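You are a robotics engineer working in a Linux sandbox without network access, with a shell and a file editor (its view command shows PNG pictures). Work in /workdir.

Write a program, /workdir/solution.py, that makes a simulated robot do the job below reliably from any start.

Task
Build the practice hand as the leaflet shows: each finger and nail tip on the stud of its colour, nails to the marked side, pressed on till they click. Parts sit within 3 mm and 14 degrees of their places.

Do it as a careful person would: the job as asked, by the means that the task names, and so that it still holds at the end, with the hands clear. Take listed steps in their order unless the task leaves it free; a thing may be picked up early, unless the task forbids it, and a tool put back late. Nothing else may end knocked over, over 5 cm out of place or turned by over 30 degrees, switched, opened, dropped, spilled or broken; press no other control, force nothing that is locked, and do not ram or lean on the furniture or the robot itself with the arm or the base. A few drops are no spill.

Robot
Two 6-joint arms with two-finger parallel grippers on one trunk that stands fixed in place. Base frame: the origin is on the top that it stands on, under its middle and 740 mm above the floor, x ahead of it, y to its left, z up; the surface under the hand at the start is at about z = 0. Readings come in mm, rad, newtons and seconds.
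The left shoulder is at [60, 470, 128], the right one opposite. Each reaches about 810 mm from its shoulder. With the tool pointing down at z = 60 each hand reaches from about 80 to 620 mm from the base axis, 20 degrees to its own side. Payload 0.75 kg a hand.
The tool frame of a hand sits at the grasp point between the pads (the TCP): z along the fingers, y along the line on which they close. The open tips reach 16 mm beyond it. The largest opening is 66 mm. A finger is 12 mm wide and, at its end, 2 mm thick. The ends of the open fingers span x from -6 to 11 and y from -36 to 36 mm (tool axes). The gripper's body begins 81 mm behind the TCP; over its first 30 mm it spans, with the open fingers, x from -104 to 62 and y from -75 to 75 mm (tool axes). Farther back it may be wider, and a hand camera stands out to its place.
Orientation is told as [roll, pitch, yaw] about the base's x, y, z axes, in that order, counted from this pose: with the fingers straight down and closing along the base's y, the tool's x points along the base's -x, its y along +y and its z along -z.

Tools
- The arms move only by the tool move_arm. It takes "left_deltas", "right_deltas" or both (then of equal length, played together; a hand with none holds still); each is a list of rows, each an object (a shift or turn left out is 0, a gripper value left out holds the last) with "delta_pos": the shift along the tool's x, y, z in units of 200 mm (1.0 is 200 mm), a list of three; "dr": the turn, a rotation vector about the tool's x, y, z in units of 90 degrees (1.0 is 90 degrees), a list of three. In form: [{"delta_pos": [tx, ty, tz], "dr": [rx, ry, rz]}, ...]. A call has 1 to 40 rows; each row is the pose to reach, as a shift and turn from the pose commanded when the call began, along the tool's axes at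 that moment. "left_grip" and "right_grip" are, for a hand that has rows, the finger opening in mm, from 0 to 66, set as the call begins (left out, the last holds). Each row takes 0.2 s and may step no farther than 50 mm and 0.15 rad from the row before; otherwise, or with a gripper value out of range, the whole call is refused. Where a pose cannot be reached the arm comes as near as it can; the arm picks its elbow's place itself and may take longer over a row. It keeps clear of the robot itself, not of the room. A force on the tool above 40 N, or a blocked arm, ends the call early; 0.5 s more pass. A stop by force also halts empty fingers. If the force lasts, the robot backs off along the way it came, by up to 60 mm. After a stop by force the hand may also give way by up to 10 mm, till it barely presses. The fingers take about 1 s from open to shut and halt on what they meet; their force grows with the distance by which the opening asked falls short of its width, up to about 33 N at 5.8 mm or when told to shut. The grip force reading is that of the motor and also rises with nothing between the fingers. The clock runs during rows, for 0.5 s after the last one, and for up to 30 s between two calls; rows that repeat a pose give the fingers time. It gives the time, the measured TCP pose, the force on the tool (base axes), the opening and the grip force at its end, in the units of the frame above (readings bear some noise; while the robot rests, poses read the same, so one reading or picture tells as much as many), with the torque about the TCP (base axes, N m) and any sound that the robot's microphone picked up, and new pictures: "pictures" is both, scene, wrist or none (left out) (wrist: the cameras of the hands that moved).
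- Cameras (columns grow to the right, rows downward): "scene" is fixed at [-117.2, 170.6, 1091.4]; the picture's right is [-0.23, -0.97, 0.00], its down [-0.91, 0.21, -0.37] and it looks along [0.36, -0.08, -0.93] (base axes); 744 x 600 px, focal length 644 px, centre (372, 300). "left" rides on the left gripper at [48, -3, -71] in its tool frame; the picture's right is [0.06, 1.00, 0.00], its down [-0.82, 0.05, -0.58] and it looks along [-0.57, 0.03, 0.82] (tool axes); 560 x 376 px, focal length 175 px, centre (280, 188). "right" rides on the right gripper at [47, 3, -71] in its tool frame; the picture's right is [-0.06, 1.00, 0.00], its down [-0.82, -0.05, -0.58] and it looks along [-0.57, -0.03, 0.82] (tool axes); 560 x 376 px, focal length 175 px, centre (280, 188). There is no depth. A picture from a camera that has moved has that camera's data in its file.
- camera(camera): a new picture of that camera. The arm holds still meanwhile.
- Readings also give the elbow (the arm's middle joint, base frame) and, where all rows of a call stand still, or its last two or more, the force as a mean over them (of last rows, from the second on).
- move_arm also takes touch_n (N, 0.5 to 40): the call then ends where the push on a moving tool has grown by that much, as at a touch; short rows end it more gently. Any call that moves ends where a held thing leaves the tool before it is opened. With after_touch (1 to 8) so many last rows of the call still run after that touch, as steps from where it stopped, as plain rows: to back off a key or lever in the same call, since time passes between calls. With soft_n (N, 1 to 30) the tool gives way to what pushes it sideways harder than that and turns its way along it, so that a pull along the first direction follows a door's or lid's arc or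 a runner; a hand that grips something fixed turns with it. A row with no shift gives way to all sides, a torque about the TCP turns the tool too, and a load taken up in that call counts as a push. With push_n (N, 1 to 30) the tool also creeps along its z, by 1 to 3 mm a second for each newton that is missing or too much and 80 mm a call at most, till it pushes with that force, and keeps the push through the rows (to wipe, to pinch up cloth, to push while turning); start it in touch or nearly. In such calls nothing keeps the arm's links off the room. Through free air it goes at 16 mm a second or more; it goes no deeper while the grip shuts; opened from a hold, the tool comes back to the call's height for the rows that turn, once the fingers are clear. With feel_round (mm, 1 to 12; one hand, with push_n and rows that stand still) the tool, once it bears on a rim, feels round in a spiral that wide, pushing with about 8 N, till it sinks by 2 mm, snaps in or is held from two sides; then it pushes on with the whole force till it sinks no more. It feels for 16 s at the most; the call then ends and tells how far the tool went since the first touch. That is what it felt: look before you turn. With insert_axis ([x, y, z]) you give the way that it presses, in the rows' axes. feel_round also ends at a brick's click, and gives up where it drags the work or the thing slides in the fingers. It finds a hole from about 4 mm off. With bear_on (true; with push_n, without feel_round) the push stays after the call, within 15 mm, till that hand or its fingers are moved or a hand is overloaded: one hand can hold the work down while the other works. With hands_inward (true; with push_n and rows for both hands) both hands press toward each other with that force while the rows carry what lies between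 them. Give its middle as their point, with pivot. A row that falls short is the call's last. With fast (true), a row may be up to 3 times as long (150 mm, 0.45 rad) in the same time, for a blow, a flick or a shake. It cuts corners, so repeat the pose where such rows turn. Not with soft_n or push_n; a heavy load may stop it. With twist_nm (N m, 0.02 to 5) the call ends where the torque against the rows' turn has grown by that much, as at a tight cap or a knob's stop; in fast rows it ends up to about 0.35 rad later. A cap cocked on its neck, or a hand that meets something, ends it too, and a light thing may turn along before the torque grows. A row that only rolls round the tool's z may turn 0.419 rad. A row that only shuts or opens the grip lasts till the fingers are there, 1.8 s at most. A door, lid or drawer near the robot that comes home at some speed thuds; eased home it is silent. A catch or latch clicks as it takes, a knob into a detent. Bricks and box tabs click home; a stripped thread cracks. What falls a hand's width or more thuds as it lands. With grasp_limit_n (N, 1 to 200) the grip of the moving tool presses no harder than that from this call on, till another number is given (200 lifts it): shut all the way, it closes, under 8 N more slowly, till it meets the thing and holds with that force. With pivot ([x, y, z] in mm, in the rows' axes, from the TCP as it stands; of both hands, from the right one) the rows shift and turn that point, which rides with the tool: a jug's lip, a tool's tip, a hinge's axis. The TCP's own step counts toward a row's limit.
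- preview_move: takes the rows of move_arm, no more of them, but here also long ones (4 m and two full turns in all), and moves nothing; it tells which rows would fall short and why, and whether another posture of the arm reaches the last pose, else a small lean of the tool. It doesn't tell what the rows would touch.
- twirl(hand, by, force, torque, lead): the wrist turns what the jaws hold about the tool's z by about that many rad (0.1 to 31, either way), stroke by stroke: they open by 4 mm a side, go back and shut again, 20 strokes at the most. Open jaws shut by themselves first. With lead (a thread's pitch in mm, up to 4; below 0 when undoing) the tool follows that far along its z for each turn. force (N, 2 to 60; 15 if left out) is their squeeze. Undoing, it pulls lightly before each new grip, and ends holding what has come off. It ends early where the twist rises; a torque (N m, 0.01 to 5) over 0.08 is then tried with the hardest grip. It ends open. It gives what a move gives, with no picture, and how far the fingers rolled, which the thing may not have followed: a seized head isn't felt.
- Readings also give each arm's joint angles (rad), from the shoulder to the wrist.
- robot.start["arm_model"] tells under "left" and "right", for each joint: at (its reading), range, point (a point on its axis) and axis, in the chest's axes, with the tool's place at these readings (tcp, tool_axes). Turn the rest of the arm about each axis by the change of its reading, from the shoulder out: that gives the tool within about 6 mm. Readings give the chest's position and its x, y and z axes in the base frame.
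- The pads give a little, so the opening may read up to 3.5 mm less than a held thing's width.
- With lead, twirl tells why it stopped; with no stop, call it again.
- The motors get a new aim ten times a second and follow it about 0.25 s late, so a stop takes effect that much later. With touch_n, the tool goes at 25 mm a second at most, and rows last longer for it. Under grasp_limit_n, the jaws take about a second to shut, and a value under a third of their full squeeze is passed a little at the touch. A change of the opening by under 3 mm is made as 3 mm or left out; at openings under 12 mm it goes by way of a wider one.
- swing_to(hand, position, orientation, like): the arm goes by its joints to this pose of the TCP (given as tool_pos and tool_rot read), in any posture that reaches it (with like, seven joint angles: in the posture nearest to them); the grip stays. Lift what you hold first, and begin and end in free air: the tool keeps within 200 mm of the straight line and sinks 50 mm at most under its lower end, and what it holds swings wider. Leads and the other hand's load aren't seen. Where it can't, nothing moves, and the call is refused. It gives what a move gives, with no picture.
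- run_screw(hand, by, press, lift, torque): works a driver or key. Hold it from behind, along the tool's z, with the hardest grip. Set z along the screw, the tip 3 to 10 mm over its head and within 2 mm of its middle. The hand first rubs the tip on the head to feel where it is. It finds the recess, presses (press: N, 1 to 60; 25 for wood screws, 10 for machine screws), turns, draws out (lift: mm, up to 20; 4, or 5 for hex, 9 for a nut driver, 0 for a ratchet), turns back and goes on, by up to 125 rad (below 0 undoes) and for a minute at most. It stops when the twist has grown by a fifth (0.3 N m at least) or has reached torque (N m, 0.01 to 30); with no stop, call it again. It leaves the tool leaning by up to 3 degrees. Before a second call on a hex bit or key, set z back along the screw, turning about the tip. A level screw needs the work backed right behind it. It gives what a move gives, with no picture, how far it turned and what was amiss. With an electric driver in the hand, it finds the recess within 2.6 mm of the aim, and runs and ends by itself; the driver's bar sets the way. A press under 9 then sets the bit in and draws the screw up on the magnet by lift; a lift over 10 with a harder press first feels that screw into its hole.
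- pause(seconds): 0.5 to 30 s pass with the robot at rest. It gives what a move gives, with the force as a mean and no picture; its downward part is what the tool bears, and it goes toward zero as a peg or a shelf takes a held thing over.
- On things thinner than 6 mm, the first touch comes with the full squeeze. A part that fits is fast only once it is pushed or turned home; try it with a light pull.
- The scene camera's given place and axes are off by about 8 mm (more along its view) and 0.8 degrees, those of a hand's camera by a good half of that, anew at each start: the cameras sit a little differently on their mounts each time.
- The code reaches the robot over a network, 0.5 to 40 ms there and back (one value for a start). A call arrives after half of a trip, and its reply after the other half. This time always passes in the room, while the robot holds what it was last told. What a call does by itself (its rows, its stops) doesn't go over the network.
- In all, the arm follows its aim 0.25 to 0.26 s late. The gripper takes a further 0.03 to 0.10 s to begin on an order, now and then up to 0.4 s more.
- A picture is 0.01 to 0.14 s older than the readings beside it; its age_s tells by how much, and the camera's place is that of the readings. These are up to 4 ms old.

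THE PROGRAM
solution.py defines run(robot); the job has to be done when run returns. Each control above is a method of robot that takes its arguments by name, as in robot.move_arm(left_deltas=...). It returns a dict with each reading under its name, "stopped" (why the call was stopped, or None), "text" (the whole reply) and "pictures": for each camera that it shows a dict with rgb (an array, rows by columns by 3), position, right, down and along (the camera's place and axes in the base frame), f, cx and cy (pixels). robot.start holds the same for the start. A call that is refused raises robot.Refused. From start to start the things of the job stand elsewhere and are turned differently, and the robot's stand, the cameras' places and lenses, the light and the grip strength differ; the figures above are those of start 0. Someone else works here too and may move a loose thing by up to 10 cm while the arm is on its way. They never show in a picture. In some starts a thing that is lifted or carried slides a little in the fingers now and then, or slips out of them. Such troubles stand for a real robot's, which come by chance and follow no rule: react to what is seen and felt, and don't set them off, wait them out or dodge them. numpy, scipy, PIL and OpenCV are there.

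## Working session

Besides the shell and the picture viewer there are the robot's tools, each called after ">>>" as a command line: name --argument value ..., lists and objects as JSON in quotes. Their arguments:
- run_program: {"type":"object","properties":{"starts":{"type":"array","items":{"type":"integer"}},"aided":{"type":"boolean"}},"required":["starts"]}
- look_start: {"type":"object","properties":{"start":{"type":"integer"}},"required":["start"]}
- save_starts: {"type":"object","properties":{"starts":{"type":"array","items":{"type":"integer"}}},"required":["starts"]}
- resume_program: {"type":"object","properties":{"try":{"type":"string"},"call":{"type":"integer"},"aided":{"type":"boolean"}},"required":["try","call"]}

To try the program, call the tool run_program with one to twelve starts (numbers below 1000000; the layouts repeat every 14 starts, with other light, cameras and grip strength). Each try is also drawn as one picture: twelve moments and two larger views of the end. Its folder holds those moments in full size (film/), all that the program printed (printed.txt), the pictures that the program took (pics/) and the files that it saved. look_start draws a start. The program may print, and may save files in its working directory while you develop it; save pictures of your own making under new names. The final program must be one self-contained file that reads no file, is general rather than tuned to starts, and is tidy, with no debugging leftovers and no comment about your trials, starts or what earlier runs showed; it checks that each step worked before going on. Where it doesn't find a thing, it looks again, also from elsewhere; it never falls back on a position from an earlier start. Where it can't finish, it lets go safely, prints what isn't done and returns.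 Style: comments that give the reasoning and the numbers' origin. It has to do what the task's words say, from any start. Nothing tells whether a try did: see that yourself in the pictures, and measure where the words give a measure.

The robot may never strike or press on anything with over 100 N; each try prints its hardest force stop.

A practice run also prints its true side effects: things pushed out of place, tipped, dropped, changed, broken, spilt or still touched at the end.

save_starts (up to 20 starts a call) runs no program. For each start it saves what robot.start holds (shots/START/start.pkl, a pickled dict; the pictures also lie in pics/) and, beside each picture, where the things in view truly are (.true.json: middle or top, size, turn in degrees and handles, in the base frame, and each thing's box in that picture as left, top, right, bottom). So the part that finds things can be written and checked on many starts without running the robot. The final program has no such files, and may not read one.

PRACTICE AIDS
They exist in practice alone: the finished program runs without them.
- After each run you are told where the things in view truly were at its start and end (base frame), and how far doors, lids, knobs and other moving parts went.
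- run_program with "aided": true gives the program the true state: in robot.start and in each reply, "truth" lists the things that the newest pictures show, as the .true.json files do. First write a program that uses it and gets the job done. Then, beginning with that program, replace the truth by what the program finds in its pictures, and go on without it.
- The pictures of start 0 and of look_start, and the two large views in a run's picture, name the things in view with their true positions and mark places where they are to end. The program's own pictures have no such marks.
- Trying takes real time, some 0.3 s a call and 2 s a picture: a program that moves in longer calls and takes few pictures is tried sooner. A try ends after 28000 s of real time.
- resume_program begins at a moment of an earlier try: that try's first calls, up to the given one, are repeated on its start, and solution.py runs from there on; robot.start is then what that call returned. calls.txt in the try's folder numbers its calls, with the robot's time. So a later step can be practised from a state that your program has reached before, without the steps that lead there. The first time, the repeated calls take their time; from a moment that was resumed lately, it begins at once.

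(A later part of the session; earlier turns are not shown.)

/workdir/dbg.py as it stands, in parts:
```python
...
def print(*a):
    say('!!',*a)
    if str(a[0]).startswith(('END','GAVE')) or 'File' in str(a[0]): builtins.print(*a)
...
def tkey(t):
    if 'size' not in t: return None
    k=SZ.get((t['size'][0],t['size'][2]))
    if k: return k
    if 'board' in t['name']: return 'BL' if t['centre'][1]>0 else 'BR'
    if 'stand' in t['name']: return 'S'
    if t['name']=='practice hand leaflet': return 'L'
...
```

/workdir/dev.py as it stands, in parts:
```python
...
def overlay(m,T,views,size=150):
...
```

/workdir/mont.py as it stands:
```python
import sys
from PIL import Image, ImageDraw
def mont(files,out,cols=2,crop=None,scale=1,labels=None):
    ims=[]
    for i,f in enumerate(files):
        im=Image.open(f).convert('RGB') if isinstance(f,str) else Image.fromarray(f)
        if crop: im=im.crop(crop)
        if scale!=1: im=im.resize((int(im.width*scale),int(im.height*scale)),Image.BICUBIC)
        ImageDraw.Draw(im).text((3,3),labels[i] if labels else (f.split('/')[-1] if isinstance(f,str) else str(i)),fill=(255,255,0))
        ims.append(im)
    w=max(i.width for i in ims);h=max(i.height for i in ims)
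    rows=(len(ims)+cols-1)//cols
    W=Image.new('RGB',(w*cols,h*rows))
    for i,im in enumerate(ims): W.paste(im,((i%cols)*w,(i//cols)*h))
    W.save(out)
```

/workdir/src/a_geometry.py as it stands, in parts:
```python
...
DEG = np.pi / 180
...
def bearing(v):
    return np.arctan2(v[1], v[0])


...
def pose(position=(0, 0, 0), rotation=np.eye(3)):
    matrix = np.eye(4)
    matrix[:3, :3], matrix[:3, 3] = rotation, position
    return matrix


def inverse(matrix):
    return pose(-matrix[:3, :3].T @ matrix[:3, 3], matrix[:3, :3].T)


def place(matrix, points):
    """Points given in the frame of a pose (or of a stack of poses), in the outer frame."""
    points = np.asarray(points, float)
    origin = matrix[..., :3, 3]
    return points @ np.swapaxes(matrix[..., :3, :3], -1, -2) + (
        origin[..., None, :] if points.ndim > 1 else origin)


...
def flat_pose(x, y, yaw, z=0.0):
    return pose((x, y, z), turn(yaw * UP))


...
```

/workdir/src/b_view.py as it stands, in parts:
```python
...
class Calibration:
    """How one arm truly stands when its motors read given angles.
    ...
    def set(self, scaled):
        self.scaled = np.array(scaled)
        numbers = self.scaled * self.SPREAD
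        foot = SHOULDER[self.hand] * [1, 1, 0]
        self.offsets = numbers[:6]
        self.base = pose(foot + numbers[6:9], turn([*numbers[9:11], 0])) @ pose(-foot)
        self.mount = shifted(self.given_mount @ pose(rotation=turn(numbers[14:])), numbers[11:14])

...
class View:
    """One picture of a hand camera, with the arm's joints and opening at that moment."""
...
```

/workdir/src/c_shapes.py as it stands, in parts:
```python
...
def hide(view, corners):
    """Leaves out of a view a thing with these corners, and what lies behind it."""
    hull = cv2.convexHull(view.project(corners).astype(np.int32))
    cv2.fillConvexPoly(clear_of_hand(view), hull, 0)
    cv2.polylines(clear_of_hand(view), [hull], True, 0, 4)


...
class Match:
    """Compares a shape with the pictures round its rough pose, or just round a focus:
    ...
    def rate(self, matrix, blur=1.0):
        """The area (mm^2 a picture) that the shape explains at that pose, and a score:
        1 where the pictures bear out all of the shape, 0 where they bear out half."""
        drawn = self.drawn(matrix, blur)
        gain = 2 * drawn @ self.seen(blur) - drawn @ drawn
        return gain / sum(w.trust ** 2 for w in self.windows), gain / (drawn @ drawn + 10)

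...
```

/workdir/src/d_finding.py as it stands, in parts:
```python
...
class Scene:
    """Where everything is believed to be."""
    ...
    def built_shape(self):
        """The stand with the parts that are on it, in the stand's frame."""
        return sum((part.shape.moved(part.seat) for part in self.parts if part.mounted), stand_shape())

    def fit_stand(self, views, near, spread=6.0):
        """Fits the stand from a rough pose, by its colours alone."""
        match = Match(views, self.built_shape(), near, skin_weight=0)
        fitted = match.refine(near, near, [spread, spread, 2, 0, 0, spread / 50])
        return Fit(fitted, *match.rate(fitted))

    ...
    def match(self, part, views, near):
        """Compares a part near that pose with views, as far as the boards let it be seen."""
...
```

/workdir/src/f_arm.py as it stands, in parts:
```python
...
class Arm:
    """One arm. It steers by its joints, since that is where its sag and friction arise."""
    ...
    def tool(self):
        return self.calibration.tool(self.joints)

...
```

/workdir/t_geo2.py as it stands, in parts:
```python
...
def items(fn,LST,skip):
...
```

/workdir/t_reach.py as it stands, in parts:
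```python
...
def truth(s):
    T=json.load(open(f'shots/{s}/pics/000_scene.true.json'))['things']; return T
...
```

```bash
cd /workdir; show(){ awk -F'[# ]' -v a=$2 -v b=$3 '$2>=a && $2<=b' runs/019_start$1/dbg.txt | cut -c1-170 | sed 's/  */ /g'; echo; }; show 19 845 873; show 19 960 989; show 25 505 526; show 25 670 695; show 16 670 695; show 22 66 98
```

```text
#845 down [ 0.5 -2.2 -1.4] [0.5, 0.2, 0.5]
#847 at grasp [-0. 0.3 -0.6] [-0.3, -1.1, -3.6]
#848 width 17.2 12.5 19
#849 == mount Nr
#852 held 0.93 w 17.2 foot [-0.1 0.3 0.1] turn [-1. -1.1 -9.6] [-0.3 -2.7 0.3] tilt 0 yaw 7
#854 held 0.89 w 17.2 foot [ 0.2 0.2 -0.2] turn [-0.2 1.3 -2.8] [-0. -2.7 0.9] tilt 0 yaw 10
#854 stand 0.64 moved [-2. 2.4 1.1] 0.9 [180.9 -28. 1.5] 106.1 ERR [-0.4 1.6 1.5] 0.9
#854 seat [ 0.8 0.5 -0. ]
#862 above [ 0.2 0.5 12.5] [-0. 0.2 0.1] F [-0.2 -4.6 -1.4] t=2259 TRUE [ 3.7 1.4 13. ] tilt 1 yaw -9
#863 >> right went: [-0.8, 2.0, -5.4]
#863 pressed [ 5.2 -1.3 4.1] [-0.6 0. -0.8] F [ 2.1 -2.6 7.2] t=2277 TRUE [15.6 0. 5. ] tilt 32 yaw -6
#864 twisted [ 5.6 -1.5 3.9] [-1. -0.7 -0.8] F [-0.2 -6. 25. ] t=2279 TRUE [15.4 -0.9 4. ] tilt 33 yaw -6
#865 twisted [ 5.8 -1.6 3.2] [-1. -0.7 6.1] F [ 0.3 -7.7 24.4] t=2281 TRUE [15.6 0. 4. ] tilt 34 yaw 0
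#866 twisted [ 6.6 -1.2 1.5] [-1. -0.6 13.3] F [-0.1 -5.4 25. ] t=2283 TRUE [15.6 0. 4. ] tilt 34 yaw -2
#867 twisted [ 8.6 -3.1 -0.5] [-2. -1.2 -7.9] F [ 2.4 -6.2 23.5] t=2285 TRUE [15.4 -0.9 4. ] tilt 34 yaw -4
#871 held 0.16 w 17.2 foot [-4.7 0.6 0.2] turn [ 0. -8.9 0.1] [ 1.1 -6. -2.9] tilt -30
#873 held 0.34 w 17.2 foot [-3.8 0.4 0.6] turn [ 0.2 -8.3 -4.5] [ 1.4 -6.9 -4.6] tilt -21
#873 stand 0.07 moved [-1.8 -0.5 -0. ] 2.9 [181.9 -29.6 1.5] 109.0 ERR [-0.6 7.4 1.5] 9.8
#873 !! The red nail tip: the stand is not where it was.
#873 target [124. -92. 0.]

#961 at grasp [ 0.1 0.6 -0.3] [-0.2, 0.6, -2.7]
#962 width 17.2 12.5 19
#963 == mount Nr
#967 held 0.95 w 17.2 foot [0.6 0.1 0.3] turn [-0. 0.6 11.9] [-0.3 -3.2 0.4] tilt 1 yaw -0
#969 held 1.12 w 17.2 foot [ 0.6 0.2 -0.9] turn [ 0. -0.3 0.2] [-0.1 -2.6 0.3] tilt -1 yaw -1
#969 stand 0.48 moved [-1. 2.3 1.3] 1.6 [186.4 -28.9 1.6] 101.4 ERR [-0.6 2.9 1.6] 2.3
#969 seat [0.6 1.1 0. ]
#975 above [ 1.3 -0.7 14.1] [-0.3 -0.5 -0. ] F [ 1.4 1.8 -2. ] t=2619 TRUE [ 3.4 -0.3 15. ] tilt 0 yaw 2
#976 >> right went: [-0.3, -5.0, -4.4]
#976 pressed [-0.7 -0.9 5.1] [-1.7 -3.1 0.9] F [-0.3 0.8 8.1] t=2638 TRUE [7.4 1.3 6. ] tilt 17 yaw -4
#977 twisted [ 0.1 -0.9 4.5] [-2. -3.7 1. ] F [-2.3 -2.7 24.9] t=2640 TRUE [8.3 1. 6. ] tilt 19 yaw -4
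#978 twisted [ 0.9 -0.7 3.1] [-2.4 -3.7 7.8] F [-2.7 -2.4 26.6] t=2642 TRUE [9.6 1.7 5. ] tilt 25 yaw 2
#979 twisted [ 0.9 -0.1 2.7] [-2.7 -3.6 15.9] F [-3.2 -3.4 26.5] t=2644 TRUE [10.1 3.6 4. ] tilt 27 yaw 9
#980 twisted [ 3.8 -1.9 0.9] [-2.3 -4.5 -7.1] F [-2. -0.2 27.3] t=2646 TRUE [13.1 -0.4 3. ] tilt 34 yaw -2
#981 twisted [ 4.7 -2.9 0.2] [ -2.2 -5. -14.7] F [-1. 1.7 25.4] t=2648 TRUE [13.8 -1.6 3. ] tilt 38 yaw -6
#982 twisted [ 5.4 -3.8 -0.8] [ -2. -5.3 -22.7] F [-0.4 1.3 27.3] t=2650 TRUE [15.5 -3.1 2. ] tilt 42 yaw -8
#983 twisted [ 7.3 -3.9 -7.9] [-3.8 -4.7 23.7] F [ 1. 6.7 26.2] t=2653 TRUE [10.9 1.1 2. ] tilt 38 yaw -6
#987 held -0.15 w 16.6 foot [-3.3 0.8 0.4] turn [-0. -8.3 -8.8] [ 3.1 -9.6 -8.8] tilt -33
#989 held 0.34 w 16.4 foot [-1.6 1. 0.6] turn [ -0.1 -6.8 -14.9] [ 3.1 -8.8 -6.6] tilt -38
#989 stand -0.74 moved [ 3.7 11.3 -0.4] 16.0 [174.5 -27.5 1.3] 117.5 ERR [ 0.8 -26.5 1.3] -15.7
#989 !! The red nail tip: the stand is not where it was.
#989 target [124. -92. 0.]

#505 == mount Nr
#508 held 0.92 w 17.4 foot [ 0.5 0.2 -0.1] turn [ 0. -0.6 1.4] [-1.4 0.4 0.8] tilt 1 yaw -1
#510 held 0.94 w 17.4 foot [ 0.2 0.1 -0.2] turn [-0. 0.3 1.5] [-0.6 -0.1 -0. ] tilt -1 yaw -3
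#510 stand 0.51 moved [ 0.7 -0.8 1.1] 3.7 [160.2 37. 1.5] 87.7 ERR [0.2 1.3 1.5] 2.4
#510 seat [0.1 0.8 0. ]
#516 above [ 0.8 0.2 12.7] [ 0.2 -0.1 -0. ] F [ 0.4 3. -1.3] t=1388 TRUE [ 0.9 -1.1 14. ] tilt 1 yaw 6
#517 >> right went: [-1.5, -2.3, -6.6] | stopped in row 3 : sank
#517 pressed [2.2 0.8 2.6] [-0.3 -3.3 -0.2] F [-1.4 -0.8 -0.3] t=1398 TRUE [3.9 0.2 5. ] tilt 7 yaw 4
#518 twisted [4.1 1.2 0.2] [-0.5 -4.3 -0.2] F [-1. -3.3 15.9] t=1400 TRUE [4.9 0.2 5. ] tilt 9 yaw 4
#519 twisted [ 6.3 2.3 -5.6] [-0.8 -5.3 7.5] F [-1.1 -4.7 17.3] t=1402 TRUE [1.8 1. 4. ] tilt 5 yaw 13
#520 twisted [ 8.6 4.4 -10.1] [-1. -5.6 15.2] F [-3.4 -4.5 19.7] t=1404 TRUE [0.8 0.9 4. ] tilt 3 yaw 17
#524 held 0.07 w 16.4 foot [-3.2 0.6 -2.7] turn [ 0.1 0.5 -12.3] [ -0.2 -0.5 -10.8] tilt -14 yaw 13
#526 held 0.11 w 16.4 foot [-2.4 0.6 -2.7] turn [ 0.1 1.6 -11.8] [ -0.4 -0.4 -10.9] tilt -13 yaw 12
#526 stand -0.76 moved [ 2. 7.9 -2.3] 14.8 [152.4 39.3 -0.8] 102.5 ERR [65.2 7.7 -0.8] 17.2
#526 !! The red nail tip: the stand is not where it was.
#526 target [ 268. -200. 20.]

#670 at grasp [-0.4 0.1 -0.3] [-3.3, -2.6, 0.2]
#671 width 14.9 10.5 17
#672 == mount Ny
#674 held 0.73 w 14.9 foot [-0.4 0.3 -0.4] turn [-1. -1.5 -9.9] [-1.2 0.1 0.8] tilt 0 yaw 11
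#676 held 0.80 w 14.9 foot [ 0. 0.3 -0.1] turn [-0.2 0.7 -2.7] [0.2 0.8 0.4] tilt -1 yaw 14
#676 stand 0.80 moved [-1.8 -3.2 0.9] -2.7 [196.6 -63.5 1.1] 143.6 ERR [-0.3 0.4 1.1] -0.7
#676 seat [0.6 0.1 0. ]
#681 above [-0.4 -0.1 12.7] [-0. -0.1 0.4] F [-0.4 -1. 0.9] t=1830 TRUE [-0.9 1. 13. ] tilt 1 yaw -13
#682 >> right went: [0.2, 1.5, -3.1]
#682 pressed [ 1.1 -2.9 5.2] [-1.9 -0.4 0.9] F [-0.2 2.8 7.3] t=1848 TRUE [ 9.7 -0.2 7. ] tilt 28 yaw -11
#683 twisted [ 4. -4.3 -0.2] [-2.7 -1. 1.2] F [ 0.4 4.1 16.2] t=1850 TRUE [15.1 -2.7 4. ] tilt 47 yaw -11
#684 twisted [ 3.5 -3.8 -5.3] [-3. -0.9 8.9] F [-0.1 3.2 18.2] t=1852 TRUE [15.3 -1.3 4. ] tilt 47 yaw -6
#685 twisted [ 3.7 -3. -7.6] [-3.2 -0.9 16.8] F [-3. 0.6 26.8] t=1854 TRUE [15.6 1.6 3. ] tilt 47 yaw -2
#686 twisted [ 4.6 -4.1 -10.6] [-3.8 -1.1 -4.1] F [-0.1 -0.9 28.8] t=1856 TRUE [15.9 -2. 3. ] tilt 46 yaw 0
#687 twisted [ 4.5 -3.9 -10.7] [ -4. -1.3 -12.5] F [-1.3 -1.4 25.8] t=1858 TRUE [15.6 -2.1 3. ] tilt 44 yaw 4
#688 twisted [ 4.9 -3.9 -11.4] [ -4. -1.5 -20.9] F [-1.8 -3.5 23.7] t=1860 TRUE [14.7 -1. 3. ] tilt 42 yaw 6
#689 twisted [ 5.1 -4. -15.7] [-3.4 -1.4 22.2] F [-2.5 4.2 27. ] t=1863 TRUE [12.9 4.8 4. ] tilt 43 yaw 44
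#693 held -0.21 w 11.5 foot [-3.3 0.5 -1.1] turn [ 0.1 -4.8 1.5] [ 3.1 -2.9 -17.8] tilt -39
#695 held -0.17 w 11.5 foot [-3.3 0.4 -0.6] turn [ 0.3 -4.1 3.8] [ 3.6 -4. -18.7] tilt -39
#695 stand -0.97 moved [ 2.7 3.4 -1.5] 5.2 [192.4 -64.7 -0.3] 148.8 ERR [ 21.2 -24.7 -0.3] 17.5
#695 !! The yellow nail tip: the stand is not where it was.
#695 target [ 268. -200. 20.]

#671 held 0.60 w 15.2 foot [-0.9 0.1 0.5] turn [ -0.1 -1.2 -11.4] [ 0.8 -0.8 0.8] tilt -1 yaw 14
#673 held 0.36 w 15.2 foot [-1.3 0.1 0.4] turn [ 0.1 -1.3 -4.3] [ 0.7 -0.5 -0.1] tilt -2 yaw 18
#673 stand 0.54 moved [-0.4 -1.8 0.5] -2.4 [146.5 -33.6 2.8] -88.3 ERR [1.8 0.9 2.8] 0.3
#673 seat [0.5 0.2 0. ]
#683 above [ 0.5 0.5 13. ] [ 0.1 0.1 -0.1] F [0.2 0.8 2. ] t=1863 TRUE [ 2.3 0.5 15. ] tilt 5 yaw -18
#684 >> right went: [0.5, 0.0, -1.2]
#684 pressed [1.1 0.8 6.8] [0. 0.1 0.1] F [-1.2 -9.9 9.1] t=1881 TRUE [5.3 0.4 9. ] tilt 10 yaw -18
#685 twisted [-2.7 0.9 4.6] [0.4 1.7 0.1] F [ 0. -2.1 20.5] t=1883 TRUE [5.2 0. 8. ] tilt 22 yaw -17
#686 twisted [-2.7 0.8 1.7] [0.5 1.9 7.7] F [ 0.9 -3. 24.7] t=1885 TRUE [ 6.2 -1. 5. ] tilt 28 yaw -8
#687 twisted [-3.4 1.4 1.5] [ 1. 2.2 16. ] F [ 0.5 -2.1 26.7] t=1887 TRUE [6.2 0. 5. ] tilt 28 yaw 0
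#688 twisted [-4.3 -3.9 -0.2] [ 0.4 2.3 -6.8] F [-0.7 -4.1 26.4] t=1889 TRUE [ 6.2 -1.9 5. ] tilt 29 yaw -8
#689 twisted [-5.3 -7.2 -0.3] [ -0. 2.4 -14.6] F [-2.1 -4.6 25.4] t=1891 TRUE [ 7. -1.9 5. ] tilt 29 yaw -9
#693 held -0.20 w 14.9 foot [-2.6 0.3 1. ] turn [ 0.2 -7.4 -4.8] [ 3. 3.7 -4. ] tilt -19
#695 held -0.27 w 14.9 foot [-2.9 0.4 0.8] turn [ 0.2 -8.7 -5.8] [ 2.1 3.8 -3.3] tilt -17
#695 stand -0.87 moved [ 2.6 2.5 -2.1] 6.5 [149.1 -36.2 0.7] -81.7 ERR [ 2.3 26.1 0.7] 26.9
#695 !! The yellow nail tip: the stand is not where it was.
#695 target [ 70. -92. 0.]

#67 held 0.99 w 17.9 foot [0.1 0.1 0.5] turn [-0.4 -0.8 -3.8] [0.5 1.7 2.3] tilt 1 yaw 7
#69 held 0.93 w 17.9 foot [-0.2 0.2 0. ] turn [-0.5 -0.2 -5.4] [0.3 2.3 1.9] tilt 0 yaw 13
#69 stand 0.98 moved [ 0.8 -0.1 0.1] 0.1 [144.9 -3.1 0.2] -99.5 ERR [ 0.8 -0.8 0.2] 0.4
#69 seat [ 0.1 0. -0. ]
#73 above [-0.4 0.2 13.1] [ 0.2 -0.2 -0. ] F [ 0.7 -0.7 2.5] t=232 TRUE [ 2.3 -0.9 11. ] tilt 1 yaw -13
#74 >> left went: [-1.5, 0.1, -3.8]
#74 pressed [ 0.6 -1.8 6.9] [-0.9 -0.2 -1.3] F [-8.9 8.6 12.3] t=250 TRUE [ 7.9 -0.6 6. ] tilt 20 yaw -18
#75 twisted [ 0.8 -1.8 6.8] [-1. -0.4 -1.3] F [-8.1 11.8 29. ] t=252 TRUE [ 7.9 -0.6 6. ] tilt 20 yaw -17
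#76 twisted [ 0.6 -1.4 5.1] [-1. -0.6 6.5] F [-7.1 12.9 21.4] t=254 TRUE [ 7.9 -0.6 5. ] tilt 20 yaw -9
#77 twisted [ 1.9 -0.2 2.7] [-1. -0.8 14.6] F [-8. 10.7 26.4] t=256 TRUE [6.8 1.4 5. ] tilt 20 yaw -4
#78 twisted [4.4 1.4 0.7] [-0.7 -2. -7.2] F [-7.1 12.2 24.3] t=258 TRUE [ 6.5 -0.3 5. ] tilt 17 yaw -8
#79 twisted [6.7 5. 0.4] [ 0. -2.7 -14.8] F [-5.9 9.4 26. ] t=260 TRUE [5.1 0.1 5. ] tilt 14 yaw -8
#83 held 0.90 w 17.9 foot [ 4.2 0.6 -3.1] turn [-0.5 10.9 -2.6] [-0.4 -1. -2.1] tilt -5 yaw 1
#85 held 0.94 w 17.8 foot [ 1.3 0.4 -1.7] turn [-0.3 1.8 -0.9] [0.1 0. 0.1] tilt -4 yaw 2
#85 stand 0.91 moved [-6.2 1.8 0.9] -2.1 [147.7 2.8 1.1] -101.6 ERR [0.5 1.5 1.1] 2.3
#85 seat [-0. 0.1 -0. ]
#91 above [ 0.2 0.6 14.6] [ 0.2 -0.3 0.1] F [ 1.9 -4.6 -1.2] t=284 TRUE [ 0.5 -1.2 16. ] tilt 5 yaw 0
#92 >> left went: [0.0, 0.3, -5.9] | stopped in row 3 : sank
#92 pressed [3.5 2. 1.4] [ 1.4 -2.8 0.1] F [ 0. 0.5 -0.8] t=290 TRUE [3.2 0.5 3. ] tilt 7 yaw 0
#93 twisted [3.8 2.1 0.3] [ 1.4 -3.7 0.3] F [-3. 14.1 24.3] t=292 TRUE [3.2 0.5 2. ] tilt 7 yaw 0
#94 >> left heard: snap
#94 twisted [ 5.7 2.6 -3.3] [ 1.2 -4.1 8.1] F [-1.8 11.8 20.6] t=294 TRUE [2.2 0.3 0. ] tilt 4 yaw 6
#98 MOUNTED Fr TRUE [1.3 0. 0. ] tilt 0 yaw 6 real t=1115
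#98 == inspect Fy
```

```bash
cd /workdir; cat > mkcache.py <<'E'
# mkcache.py RUN.. : splits log.pkl into a slim log (no rgb) + one png per picture
import sys,pickle,cv2,os,glob
for d in sys.argv[1:]:
    if not os.path.exists(d+'/log.pkl') or os.path.exists(d+'/slim.pkl'): continue
    L,c,B=pickle.load(open(d+'/log.pkl','rb')); os.makedirs(d+'/v',exist_ok=True)
    for i,o in enumerate(L):
        for h,p in o.get('pictures',{}).items():
            cv2.imwrite(f'{d}/v/{i+1}_{h}.png',p.pop('rgb')[...,::-1])
    pickle.dump((L,c,B),open(d+'/slim.pkl','wb')); os.remove(d+'/log.pkl'); print(d,len(L))
E
python3 mkcache.py runs/019_start*; ls runs/019_start14/pics | head -5; ls runs/019_start14/pics | wc -l;  ls runs/019_start14/v | sort -n| head -3; ls runs/019_start14/v | wc -l; cmp <(python3 -c "
import cv2;print(cv2.imread('runs/019_start14/v/'+sorted(__import__('os').listdir('runs/019_start14/v'),key=lambda s:int(s.split('_')[0]))[0]).sum())") /dev/null; cat >> dev.py <<'E'
from mklay import key as tkey
def pkey(p): return ('N' if p.is_nail else 'F')+p.colour[0]
class Run:
    """A logged try; calls are numbered as in dbg.txt."""
    def __init__(s,name):
        s.d=f'/workdir/runs/{name}'; s.name=name; s.L,c,s.B=pickle.load(open(s.d+'/slim.pkl','rb')); s.SN,s.base=pickle.load(open(s.d+'/snap.pkl','rb')); s.cal={}
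        for h,(m,x,t) in c.items(): s.cal[h]=Calibration(h,m); s.cal[h].set(x); s.cal[h].table_chroma=t
        s.W=list(s.SN.values())[0]['G']['W'] if s.SN else np.eye(4)
        s.pics=[i+1+s.base for i,o in enumerate(s.L) if o['hand'] in o.get('pictures',{})]
    def o(s,n): return s.L[n-1-s.base]
    def view(s,n):
        o=s.o(n); h=o['hand']; p=dict(o['pictures'][h],rgb=cv2.imread(f'{s.d}/v/{n-s.base}_{h}.png')[...,::-1].copy())
        v=View(s.cal[h],dict(o,pictures={h:p})); v.n=n; v.truth={tkey(t):t for t in o.get('truth') or []}; v.held=o['held']; v.tag=o['tag']; return v
    def scene(s,n):
        st=s.SN[max(k for k in s.SN if k<=n)]; sc=Scene(); sc.boards,sc.stand,sc.leaflet,P=st['scene']; sc.first_boards=st['first']
        for p,(T,m) in zip(sc.parts,P): p.pose,p.mounted=T,m
        return sc,sc.parts[st['part']]
    def stand(s,v): t=v.truth['S']; return s.W@flat_pose(*t['centre'][:2],t['yaw']*DEG)@pose(7*X)
    def arm(s,n,hand=None):
        o=s.o(n); a=Arm.__new__(Arm); a.hand=hand or o['hand']; a.reply=o; a.calibration=s.cal[a.hand]; a.aim=o['aim']; a.aim_known=True; a.lead=o['lead']; a.held=None; a.load=np.zeros((0,4)); return a
RUNS19=['019_start%d'%s for s in (14,16,19,20,22,23,25)]
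E
cat > t_st.py <<'E'
from dev import *
ims=[]
for a in sys.argv[1:]:
    s,ns=a.split(':'); R=Run('019_start'+s); ns=list(map(int,ns.split(','))); sc,p=R.scene(ns[0]); V=[R.view(n) for n in ns]
    for v in V: hide(v,place(v.tool@v.held,p.shape.corners))
    S=R.stand(V[0]); f=sc.fit_stand(V,S); m=Match(V,sc.built_shape(),S,skin_weight=0); D=inverse(S)@f.pose
    print(a,m.rate(S),f.score,D[:3,3],bearing(D[:3,0])/DEG); ims+=overlay(m,f.pose,V,420)
mont(ims,'v/a.png',cols=4)
E
python3 t_st.py 14:559,561 23:607,609; grep -n "held" runs/019_start23/dbg.txt | sed -n 13,20p | cut -c1-60
```

```text
runs/019_start14 964
runs/019_start16 986
runs/019_start19 1032
runs/019_start20 685
runs/019_start22 434
runs/019_start23 967
runs/019_start25 820
000_left.json
000_left.png
000_right.json
000_right.png
000_scene.json
568
3_left.png
5_left.png
7_left.png
281
14:559,561 (np.float64(117.42196954781188), np.float32(0.44717497)) 0.47278756 [ 1.35  3.12 -0.24] 2.8660242032408823
112:#216 held 0.84 w 14.9 foot [-0.2  0.2  0.4] turn [0.5 0.
148:#292 held 0.87 w 13.9 foot [1.7 0.2 0.8] turn [ 0.  -0.4
161:#318 held 0.92 w 13.9 foot [ 0.2 -0.  -0.4] turn [ -1.5 
162:#320 held 0.82 w 13.9 foot [-0.3  0.1  0.6] turn [ 0.8 -
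199:#395 held 0.53 w 17.2 foot [2.7 0.1 1.4] turn [ 6.5  5.8
210:#422 held 0.68 w 17.2 foot [1.5 0.  0.3] turn [ 0.3 -2.2
211:#424 held 0.48 w 17.2 foot [ 0.2  0.1 -0.2] turn [ 0.  -
247:#503 held 0.66 w 15.2 foot [ 1.6 -0.1  0.3] turn [-6.3  cmp: EOF on ‘/dev/null’ which is empty
Traceback (most recent call last):
  File "/workdir/t_st.py", line 4, in <module>
    s,ns=a.split(':'); R=Run('019_start'+s); ns=list(map(int,ns.split(','))); sc,p=R.scene(ns[0]); V=[R.view(n) for n in ns]
                                                                                                      ~~~~~~^^^
  File "/workdir/dev.py", line 54, in view
    o=s.o(n); h=o['hand']; p=dict(o['pictures'][h],rgb=cv2.imread(f'{s.d}/v/{n-s.base}_{h}.png')[...,::-1].copy())
                                  ~~~~~~~~~~~~~^^^
KeyError: 'right'
```

```bash
cd /workdir; grep -B2 " stand .* moved" runs/019_start23/dbg.txt | grep held | cut -d' ' -f1 | tr '\n' ' '; python3 - <<'E'
s=open('/workdir/t_st.py').read()
s=s.replace("s,ns=a.split(':'); R=Run('019_start'+s); ns=list(map(int,ns.split(',')));","s,n=a.split(':'); R=Run('019_start'+s); ns=[k for k in R.pics if k<=int(n)][-2:];")
open('/workdir/t_st.py','w').write(s)
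E
python3 t_st.py 14:561 23:612 23:535 19:969
```

```text
#69 #71 #84 #86 #115 #117 #147 #149 #181 #183 #214 #216 #318 #320 #422 #424 #530 #532 #606 #608 #691 #693 #753 #755 #814 #816 #918 #920 #949 #951 14:561 (np.float64(117.42196954781188), np.float32(0.44717497)) 0.47278756 [ 1.35  3.12 -0.24] 2.8660242032408823
23:612 (np.float64(115.38674316982254), np.float32(0.5222634)) 0.66979593 [1.64 0.73 0.29] 2.0827869001324557
23:535 (np.float64(57.17370901504663), np.float32(0.27721134)) 0.32001826 [ 2.2   2.9  -0.05] 3.8704216364815327
19:969 (np.float64(108.00689005642911), np.float32(0.3491465)) 0.48455045 [-0.58  2.8   1.56] 2.197482144787095
```

View /workdir/v/a.png

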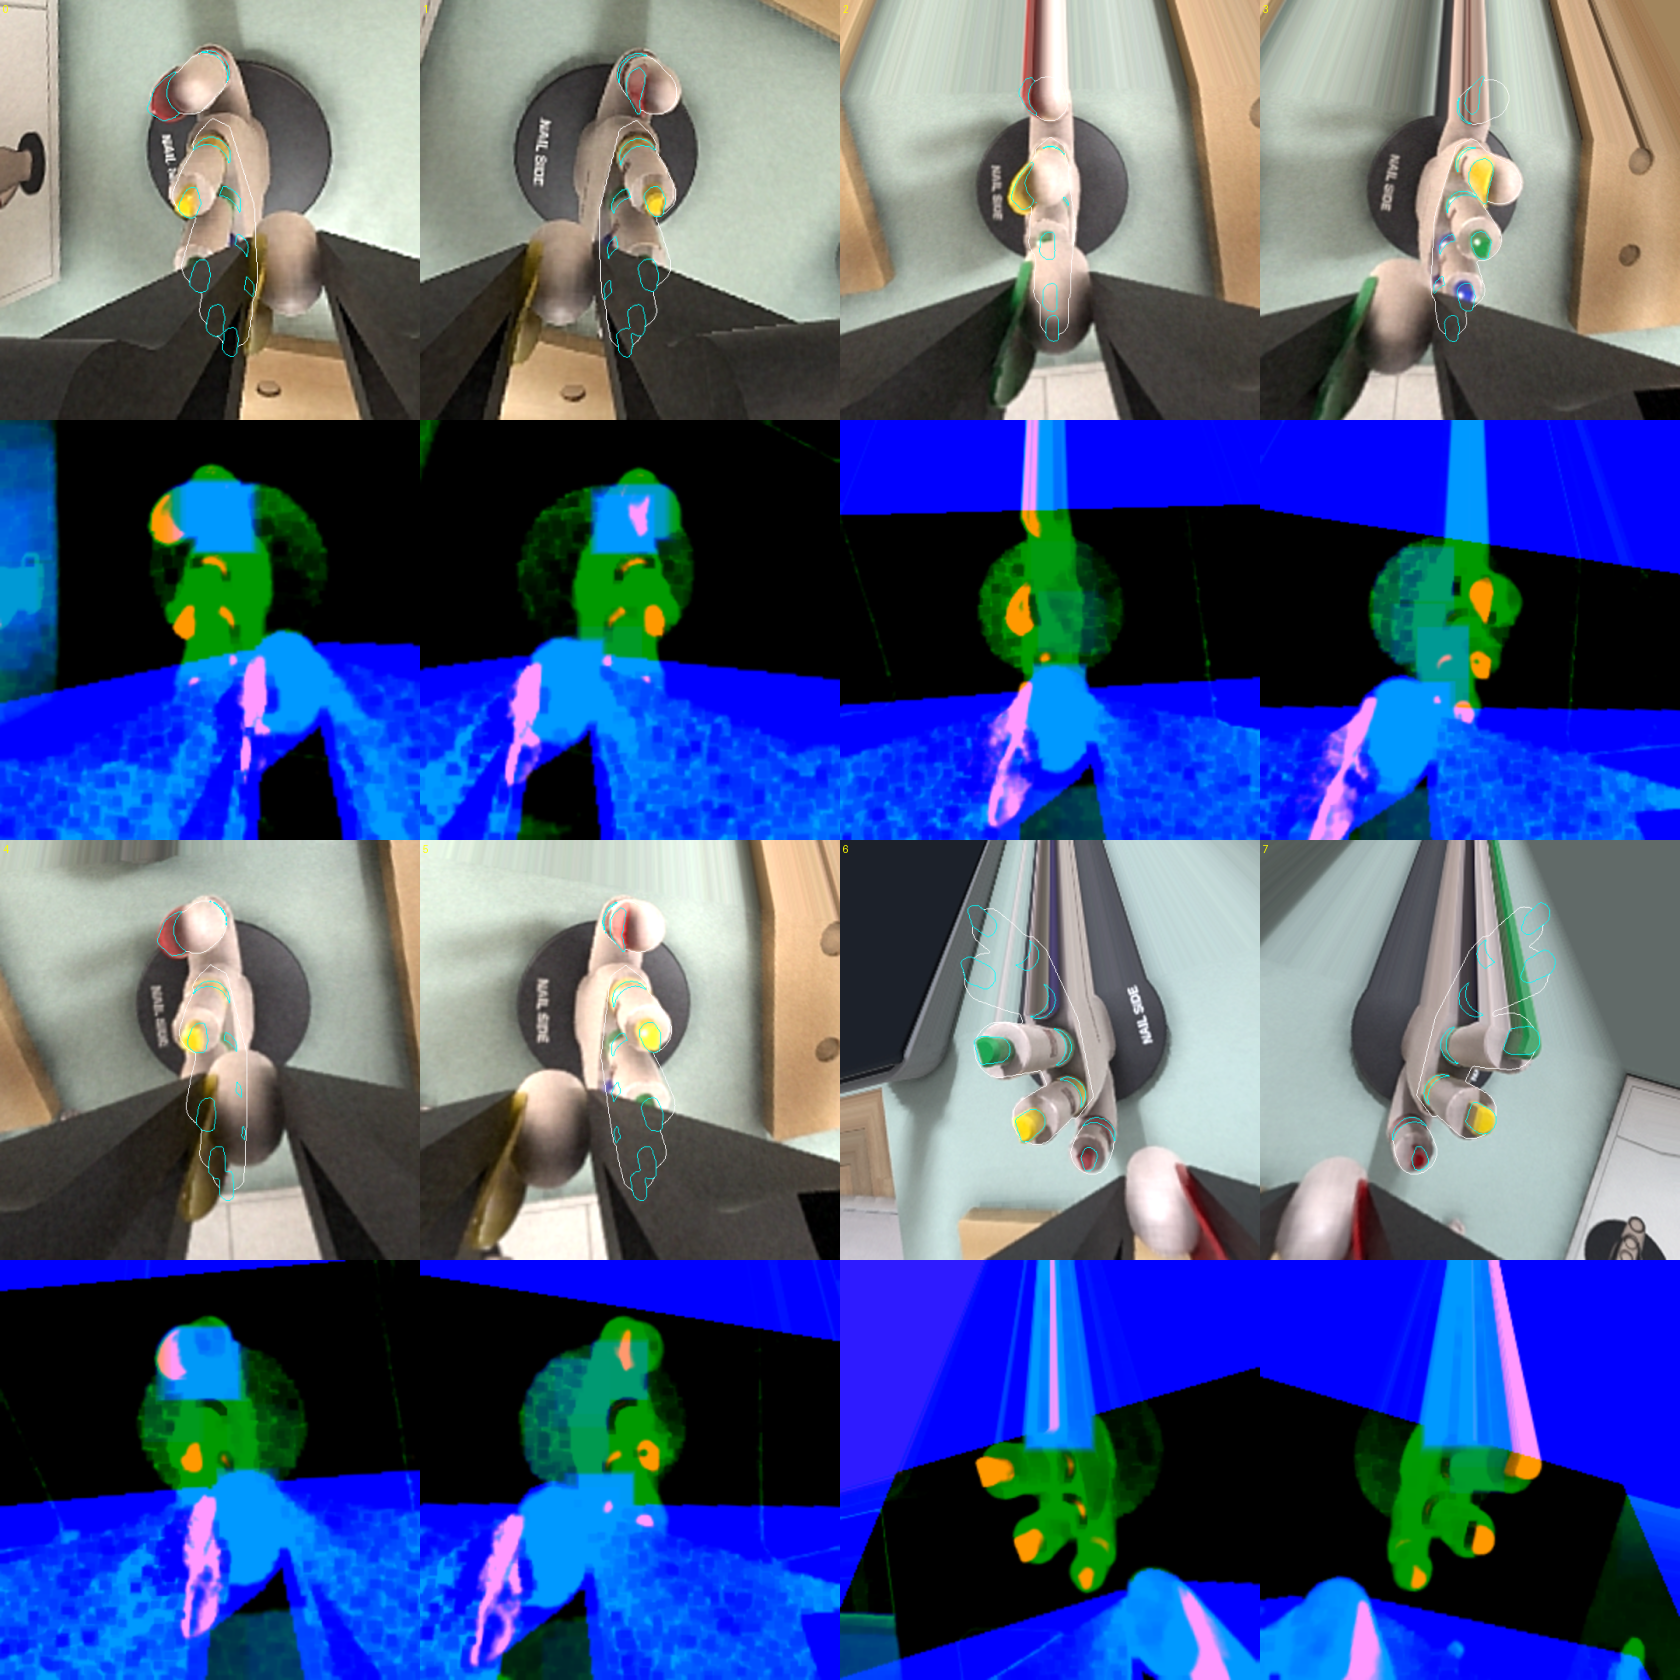

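```bash
cd /workdir; cat > t_spin.py <<'E'
import sys,re,glob
for d in sorted(glob.glob('runs/%s_start*'%sys.argv[1])):
    try: L=open(d+'/dbg.txt').read().split('\n')
    except OSError: continue
    out=[]
    for i,l in enumerate(L):
        m=re.match(r'#(\d+) == mount (\w+)',l)
        if m:
            pre=[x for x in L[max(0,i-8):i] if ' hover '+m[2] in x]; H=[x for x in L[i+1:i+4] if ' held ' in x and 'yaw' in x]
            if not pre or len(H)<2 or 'yaw' not in pre[-1]: continue
            y0=int(float(pre[-1].split('yaw')[-1])); t=[float(re.findall(r'\[([^\]]*)\]',h)[1].split()[-1]) for h in H]; e=[int(float(h.split('yaw')[-1])) for h in H]
            out.append('%s#%s pre%+d raw%+.0f %+d %+d'%(m[2],m[1],y0,e[0]+t[0],e[0],e[1]))
    if out: print(d[-2:],' | '.join(out))
E
python3 t_spin.py 019; cat > t_moved.py <<'E'
from dev import *
for name in sys.argv[1:]:
    R=Run(name); last={}; print(name)
    for i,o in enumerate(R.L):
        for t in o.get('truth') or []:
            k=tkey(t)
            if k is None: continue
            c=np.array(t['centre'])
            if k in last and np.linalg.norm(c-last[k][0])>12 and not any(k in R.L[j]['tag'] for j in range(last[k][1],i+1)): print('  ',last[k][1]+1,i+1,o['tag'],k,last[k][0],c,t.get('tilt'))
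            last[k]=(c,i)
E
python3 t_moved.py 019_start{14,16,19,20,22,23,25} 2>&1 | awk 'length<140' | head -70
```

```text
14 Fr#68 pre+1 raw+1 +13 +6 | Fy#101 pre+2 raw+1 +2 +1 | Fg#135 pre-2 raw-23 -2 +2 | Fg#167 pre-2 raw-3 -3 -2 | Fb#243 pre+1 raw+0 -3 -1 | Fp#330 pre-1 raw-0 +1 +2 | Nr#398 pre+1 raw+1 -5 -5 | Nr#470 pre+2 raw+2 -5 -4 | Ny#556 pre+1 raw+1 -6 -6
16 Fr#72 pre+2 raw+2 +3 +3 | Fy#198 pre-2 raw-2 +5 +4 | Fg#234 pre+2 raw+1 +0 -1 | Fb#341 pre+1 raw+0 +0 +1 | Fp#431 pre-3 raw-3 +5 +4 | Fp#463 pre+2 raw+2 +2 +0 | Nr#637 pre+1 raw-0 +6 +9 | Ny#669 pre+3 raw+3 +14 +18
19 Fr#130 pre+1 raw+0 -6 -5 | Fr#158 pre-1 raw-2 -5 -5 | Fr#189 pre+1 raw+1 -3 -8 | Fr#246 pre+1 raw+1 -2 -4 | Fr#300 pre+2 raw+2 +0 -5 | Fr#409 pre+2 raw+2 -5 -5 | Fy#498 pre-3 raw-3 -5 -1 | Fg#582 pre-1 raw-1 +2 -1 | Fb#685 pre+2 raw+3 +0 +0 | Fp#754 pre+4 raw+5 -5 -4 | Nr#849 pre-2 raw-3 +7 +10 | Nr#963 pre+13 raw+12 +0 -1
20 Fr#68 pre+1 raw+1 +2 -3 | Fy#105 pre+0 raw-1 +2 +1
22 Fr#65 pre+4 raw+3 +7 +13 | Fy#114 pre+5 raw+4 -3 +0 | Fb#289 pre-4 raw-5 -3 -1 | Fp#372 pre+3 raw+2 +3 +6
23 Fr#67 pre-1 raw-0 +1 +4 | Fy#113 pre+4 raw+5 -1 -2 | Fg#145 pre+1 raw+2 +0 -3 | Fb#179 pre+1 raw+1 -2 -8 | Fb#212 pre-2 raw-1 -4 -7 | Fp#315 pre-3 raw-2 +11 +4 | Nr#420 pre+1 raw+2 +0 -1 | Ny#527 pre-2 raw-3 -1 -2 | Ng#604 pre-1 raw-1 -5 -5 | Nb#689 pre+3 raw+2 -5 -7 | Nb#751 pre+4 raw+4 +15 +20 | Nb#810 pre+1 raw+1 -3 -6 | Np#915 pre+2 raw+3 +0 -5 | Np#947 pre-2 raw-2 -4 -7
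25 Fr#100 pre-1 raw-2 -4 -5 | Fy#210 pre+5 raw+5 -3 -3 | Fg#300 pre+2 raw+1 -4 -1 | Fb#370 pre+0 raw-1 -3 -4 | Nr#505 pre+0 raw+0 -1 -3 | Nr#608 pre+1 raw+1 -5 -6 | Ny#672 pre+1 raw+1 +11 +14
019_start14
   196 197 slide BL [165. 254.  10.] [166. 237.  10.] 0
   267 268 slide BL [166. 235.  10.] [166. 250.  10.] 0
   412 413 mount Nr Fb [253.  29. 133.] [266.  25. 134.] 0
   412 413 mount Nr Fp [250.  52. 126.] [267.  48. 127.] 0
   419 420 mount Nr Fb [265.  25. 133.] [253.  23. 134.] 0
   419 420 mount Nr Fp [266.  48. 126.] [248.  46. 127.] 0
   501 502 slide Ng [ 169. -174.   35.] [ 163. -162.   35.] 0
   501 502 slide BR [ 168. -214.   10.] [ 164. -201.   10.] 0
   590 591 mount Ny S [258.   6.  57.] [265.  -5.  67.] 9
   590 591 mount Ny Fr [269. -50.  90.] [268. -58. 107.] 9
   590 591 mount Ny Nr [270. -50. 121.] [265. -54. 138.] 9
   590 591 mount Ny Fy [263. -20. 131.] [260. -23. 144.] 9
   591 592 set Ny S [265.  -5.  67.] [207. -74.  74.] 16
   591 592 set Ny Fr [268. -58. 107.] [ 193. -121.  119.] 16
   591 592 set Ny Nr [265. -54. 138.] [ 190. -113.  149.] 16
   591 592 set Ny Fy [260. -23. 144.] [194. -81. 151.] 16
   591 592 set Ny Fg [257.   0. 145.] [197. -58. 150.] 16
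   591 592 set Ny Fb [255.  23. 140.] [201. -37. 142.] 16
   591 592 set Ny Fp [253.  45. 130.] [206. -17. 130.] 16
   593 594 set Ny S [207. -74.  74.] [225. -88.  77.] 1
   593 594 set Ny Fr [ 194. -121.  119.] [ 199. -139.  110.] 1
   593 594 set Ny Nr [ 190. -113.  149.] [ 199. -139.  141.] 1
   593 594 set Ny Fy [194. -82. 151.] [ 213. -112.  151.] 1
   593 594 set Ny Fg [197. -58. 150.] [223. -91. 155.] 1
   593 594 set Ny Fb [202. -37. 142.] [234. -71. 153.] 1
   593 594 set Ny Fp [206. -17. 130.] [244. -50. 145.] 1
   595 596 set Ny Nr [ 199. -139.  141.] [ 200. -125.  144.] 8
   595 596 set Ny Fy [ 213. -112.  151.] [212. -97. 150.] 8
   595 596 set Ny Fg [223. -91. 155.] [222. -75. 151.] 8
   595 596 set Ny Fb [234. -71. 153.] [232. -55. 146.] 8
   595 596 set Ny Fp [244. -50. 145.] [241. -35. 136.] 8
019_start16
   260 261 slide BL [112. 219.  10.] [125. 220.  10.] 0
   687 688 mount Ny Fb [142. -37. 136.] [130. -36. 135.] 2
   687 688 mount Ny Fp [142. -61. 129.] [127. -59. 129.] 2
019_start19
   69 70 slide Fb [106.  92.   8.] [90. 42.  8.] 90
   70 71 slide Fb [90. 42.  8.] [81. 11.  8.] 90
   438 438 pick Fy S [183. -35.  57.] [ 350.  170. -403.] 0
   438 439 pick Fy S [ 350.  170. -403.] [183. -35.  57.] 0
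   439 439 pick Fy S [183. -35.  57.] [ 350.  170. -403.] 0
   439 440 pick Fy S [ 350.  170. -403.] [183. -35.  57.] 0
   440 440 pick Fy S [183. -35.  57.] [ 350.  170. -403.] 0
   440 441 pick Fy S [ 350.  170. -403.] [183. -35.  57.] 0
   441 441 pick Fy S [183. -35.  57.] [ 350.  170. -403.] 0
   441 442 pick Fy S [ 350.  170. -403.] [183. -35.  57.] 0
   442 442 pick Fy S [183. -35.  57.] [ 350.  170. -403.] 0
   442 443 pick Fy S [ 350.  170. -403.] [183. -35.  57.] 0
   443 443 pick Fy S [183. -35.  57.] [ 350.  170. -403.] 0
   443 444 pick Fy S [ 350.  170. -403.] [183. -35.  57.] 0
   463 463 pick Fy S [183. -35.  57.] [ 350.  170. -403.] 0
   463 464 pick Fy S [ 350.  170. -403.] [183. -35.  57.] 0
   464 464 pick Fy S [183. -35.  57.] [ 350.  170. -403.] 0
   464 465 pick Fy S [ 350.  170. -403.] [183. -35.  57.] 0
   465 465 pick Fy S [183. -35.  57.] [ 350.  170. -403.] 0
   465 466 pick Fy S [ 350.  170. -403.] [183. -35.  57.] 0
   466 466 pick Fy S [183. -35.  57.] [ 350.  170. -403.] 0
   466 467 pick Fy S [ 350.  170. -403.] [183. -35.  57.] 0
   530 531 slide BL [177. 205.  10.] [179. 187.  10.] 0
   975 976 mount Nr Fp [184.   4. 126.] [172.  -2. 126.] 0
   982 983 mount Nr S [183. -42.  57.] [159. -50.  60.] 3
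   982 983 mount Nr Fg [185. -46. 136.] [165. -57. 138.] 3
   982 983 mount Nr Fb [178. -24. 133.] [148. -41. 137.] 3
   982 983 mount Nr Fp [172.  -2. 126.] [130. -26. 132.] 3
019_start20
   139 140 recover BL [170. 248.  10.] [170. 249.  46.] 1
   140 141 inspect Fg Fp [301. 256.   7.] [355. 315.   8.] 89
   140 141 inspect Fg BL [170. 249.  46.] [258. 318.  25.] 6
   142 143 inspect Fg BL [258. 318.  25.] [277. 321.  32.] 10
```

```bash
cd /workdir; cat mklay.py | head -12; sed -i "s/if k is None: continue/if k is None or t['centre'][2]<-50 or o['tag'].startswith(('mount','slide')) or k[0]=='B': continue/; s/>12 and not any(k in R.L\[j\]\['tag'\] for j in range(last\[k\]\[1\],i+1))/>12 and not any(k in R.L[j]['tag'] or R.L[j]['tag'].startswith(('mount','slide')) for j in range(last[k][1],i+1))/" t_moved.py; python3 t_moved.py 019_start{16,19,20,22,23,25} 018_start12 2>&1 | awk 'length<140' | head -40;  show(){ awk -F'[# ]' -v a=$2 -v b=$3 '$2>=a && $2<=b' runs/019_start$1/dbg.txt | cut -c1-170 | sed 's/  */ /g'; echo; }; show 20 116 145; show 14 135 140;  show 16 88 94
```

```text
from dev import *
SZ={(20,40):'Fr',(17,54):'Fy',(18,63):'Fg',(17,58):'Fb',(15,44):'Fp',(18,42):'Nr',(16,38):'Ny',(17,40):'Ng',(16,37):'Nb',(14,35):'Np'}
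def key(t):
    if 'size' not in t: return None
    k=SZ.get((t['size'][0],t['size'][2]))
    if k: return k
    if 'board' in t['name']: return 'BL' if t['centre'][1]>0 else 'BR'
    if 'stand' in t['name']: return 'S'
    if t['name']=='practice hand leaflet': return 'L'
if __name__=='__main__':
  LAY={}
  for s in range(14):
019_start16
019_start19
019_start20
   140 141 inspect Fg Fp [301. 256.   7.] [355. 315.   8.] 89
019_start22
019_start23
019_start25
   697 698 set Ny S [ 234. -152.   79.] [ 249. -150.   77.] 0
   697 698 set Ny Nr [ 282. -122.  144.] [ 307. -144.  141.] 0
   697 698 set Ny Fy [ 257. -139.  153.] [ 276. -147.  151.] 0
   697 698 set Ny Fg [ 238. -152.  157.] [ 253. -149.  156.] 0
   697 698 set Ny Fb [ 219. -165.  155.] [ 231. -151.  153.] 0
Traceback (most recent call last):
  File "/workdir/t_moved.py", line 3, in <module>
    R=Run(name); last={}; print(name)
  File "/workdir/dev.py", line 48, in __init__
FileNotFoundError: [Errno 2] No such file or directory: '/workdir/runs/018_start12/slim.pkl'
#116 above [ 1.2 -0.3 14.6] [-0.1 -0.2 -0.3] F [ 1.2 -6.2 0.5] t=334 TRUE [ 1.2 0. 15. ] tilt 0 yaw 0
#117 >> left went: [0.4, 1.0, -0.2]
#117 pressed [ 0.5 -0.1 0.8] [-0.8 -2.5 -2.6] F [-6. -2. 10.2] t=353 TRUE [-0.8 0.5 1. ] tilt 2 yaw 0
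#118 >> left heard: snap
#118 twisted [ 0.9 -0.6 -0.3] [-0.8 -3.3 -2.5] F [-8.4 2.5 23.8] t=355 TRUE [1.2 0.5 0. ] tilt 0 yaw 0
#119 >> left left hand out of reach, approached as far as the arm can: row 1 (row 1: the arm can't take that pose from this posture; short by 0.0 mm and 0.052 rad)
#119 !! The yellow finger: the left arm fell short.
#122 == inspect Fg
#126 inspect Fg 0.90 [251. 352. 9.] tilt 90 ERR [ 0.8 1.2 -0.3] tilt 0
#126 move Fg None True
#126 eased 3.1
#126 slide [168.9 290.4 18.2] [170.2 267.4 18.2]
#137 >> left stopped in row 1 : the force on the tool passed its limit at 40 N (the readings are from after the stop)
#137 !! The green finger: the left arm stopped in row 1 (left hand): the force on the tool passed its limit at 40 N (the readings are from after the stop); the commanded 
#140 == inspect Fg
#144 inspect Fg 0.90 NONE true [262.0, 347.0, 8.0]
#144 !! The green finger: it is not where it was.

#135 == mount Fg
#137 held 0.89 w 16.0 foot [-0.5 -0.3 2.3] turn [ -1.7 -2.7 -21.3] [-0.5 3. 1.5] tilt 1 yaw -2
#139 held 0.98 w 16.0 foot [ 0. -0.1 0. ] turn [-0.2 0.4 -3.6] [-0. 3.5 1.4] tilt -0 yaw 2
#139 stand 0.99 moved [-2.6 -1.8 -0.8] -1.6 [249. 22.5 0. ] 98.2 ERR [ 1.5 -0.3 0. ] 0.1
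#139 seat [ 0.2 -0. -0. ]
#139 !! The green finger: it has shifted too far in the jaws.
#139 target [178. 106. 0.]

#88 MOUNTED Fr TRUE [1.4 0. 0. ] tilt 0 yaw -2 real t=1027
#88 == inspect Fy
#93 inspect Fy 0.62 NONE true [-18.0, 94.0, 8.0]
#93 !! The yellow finger: it is not where it was.
```

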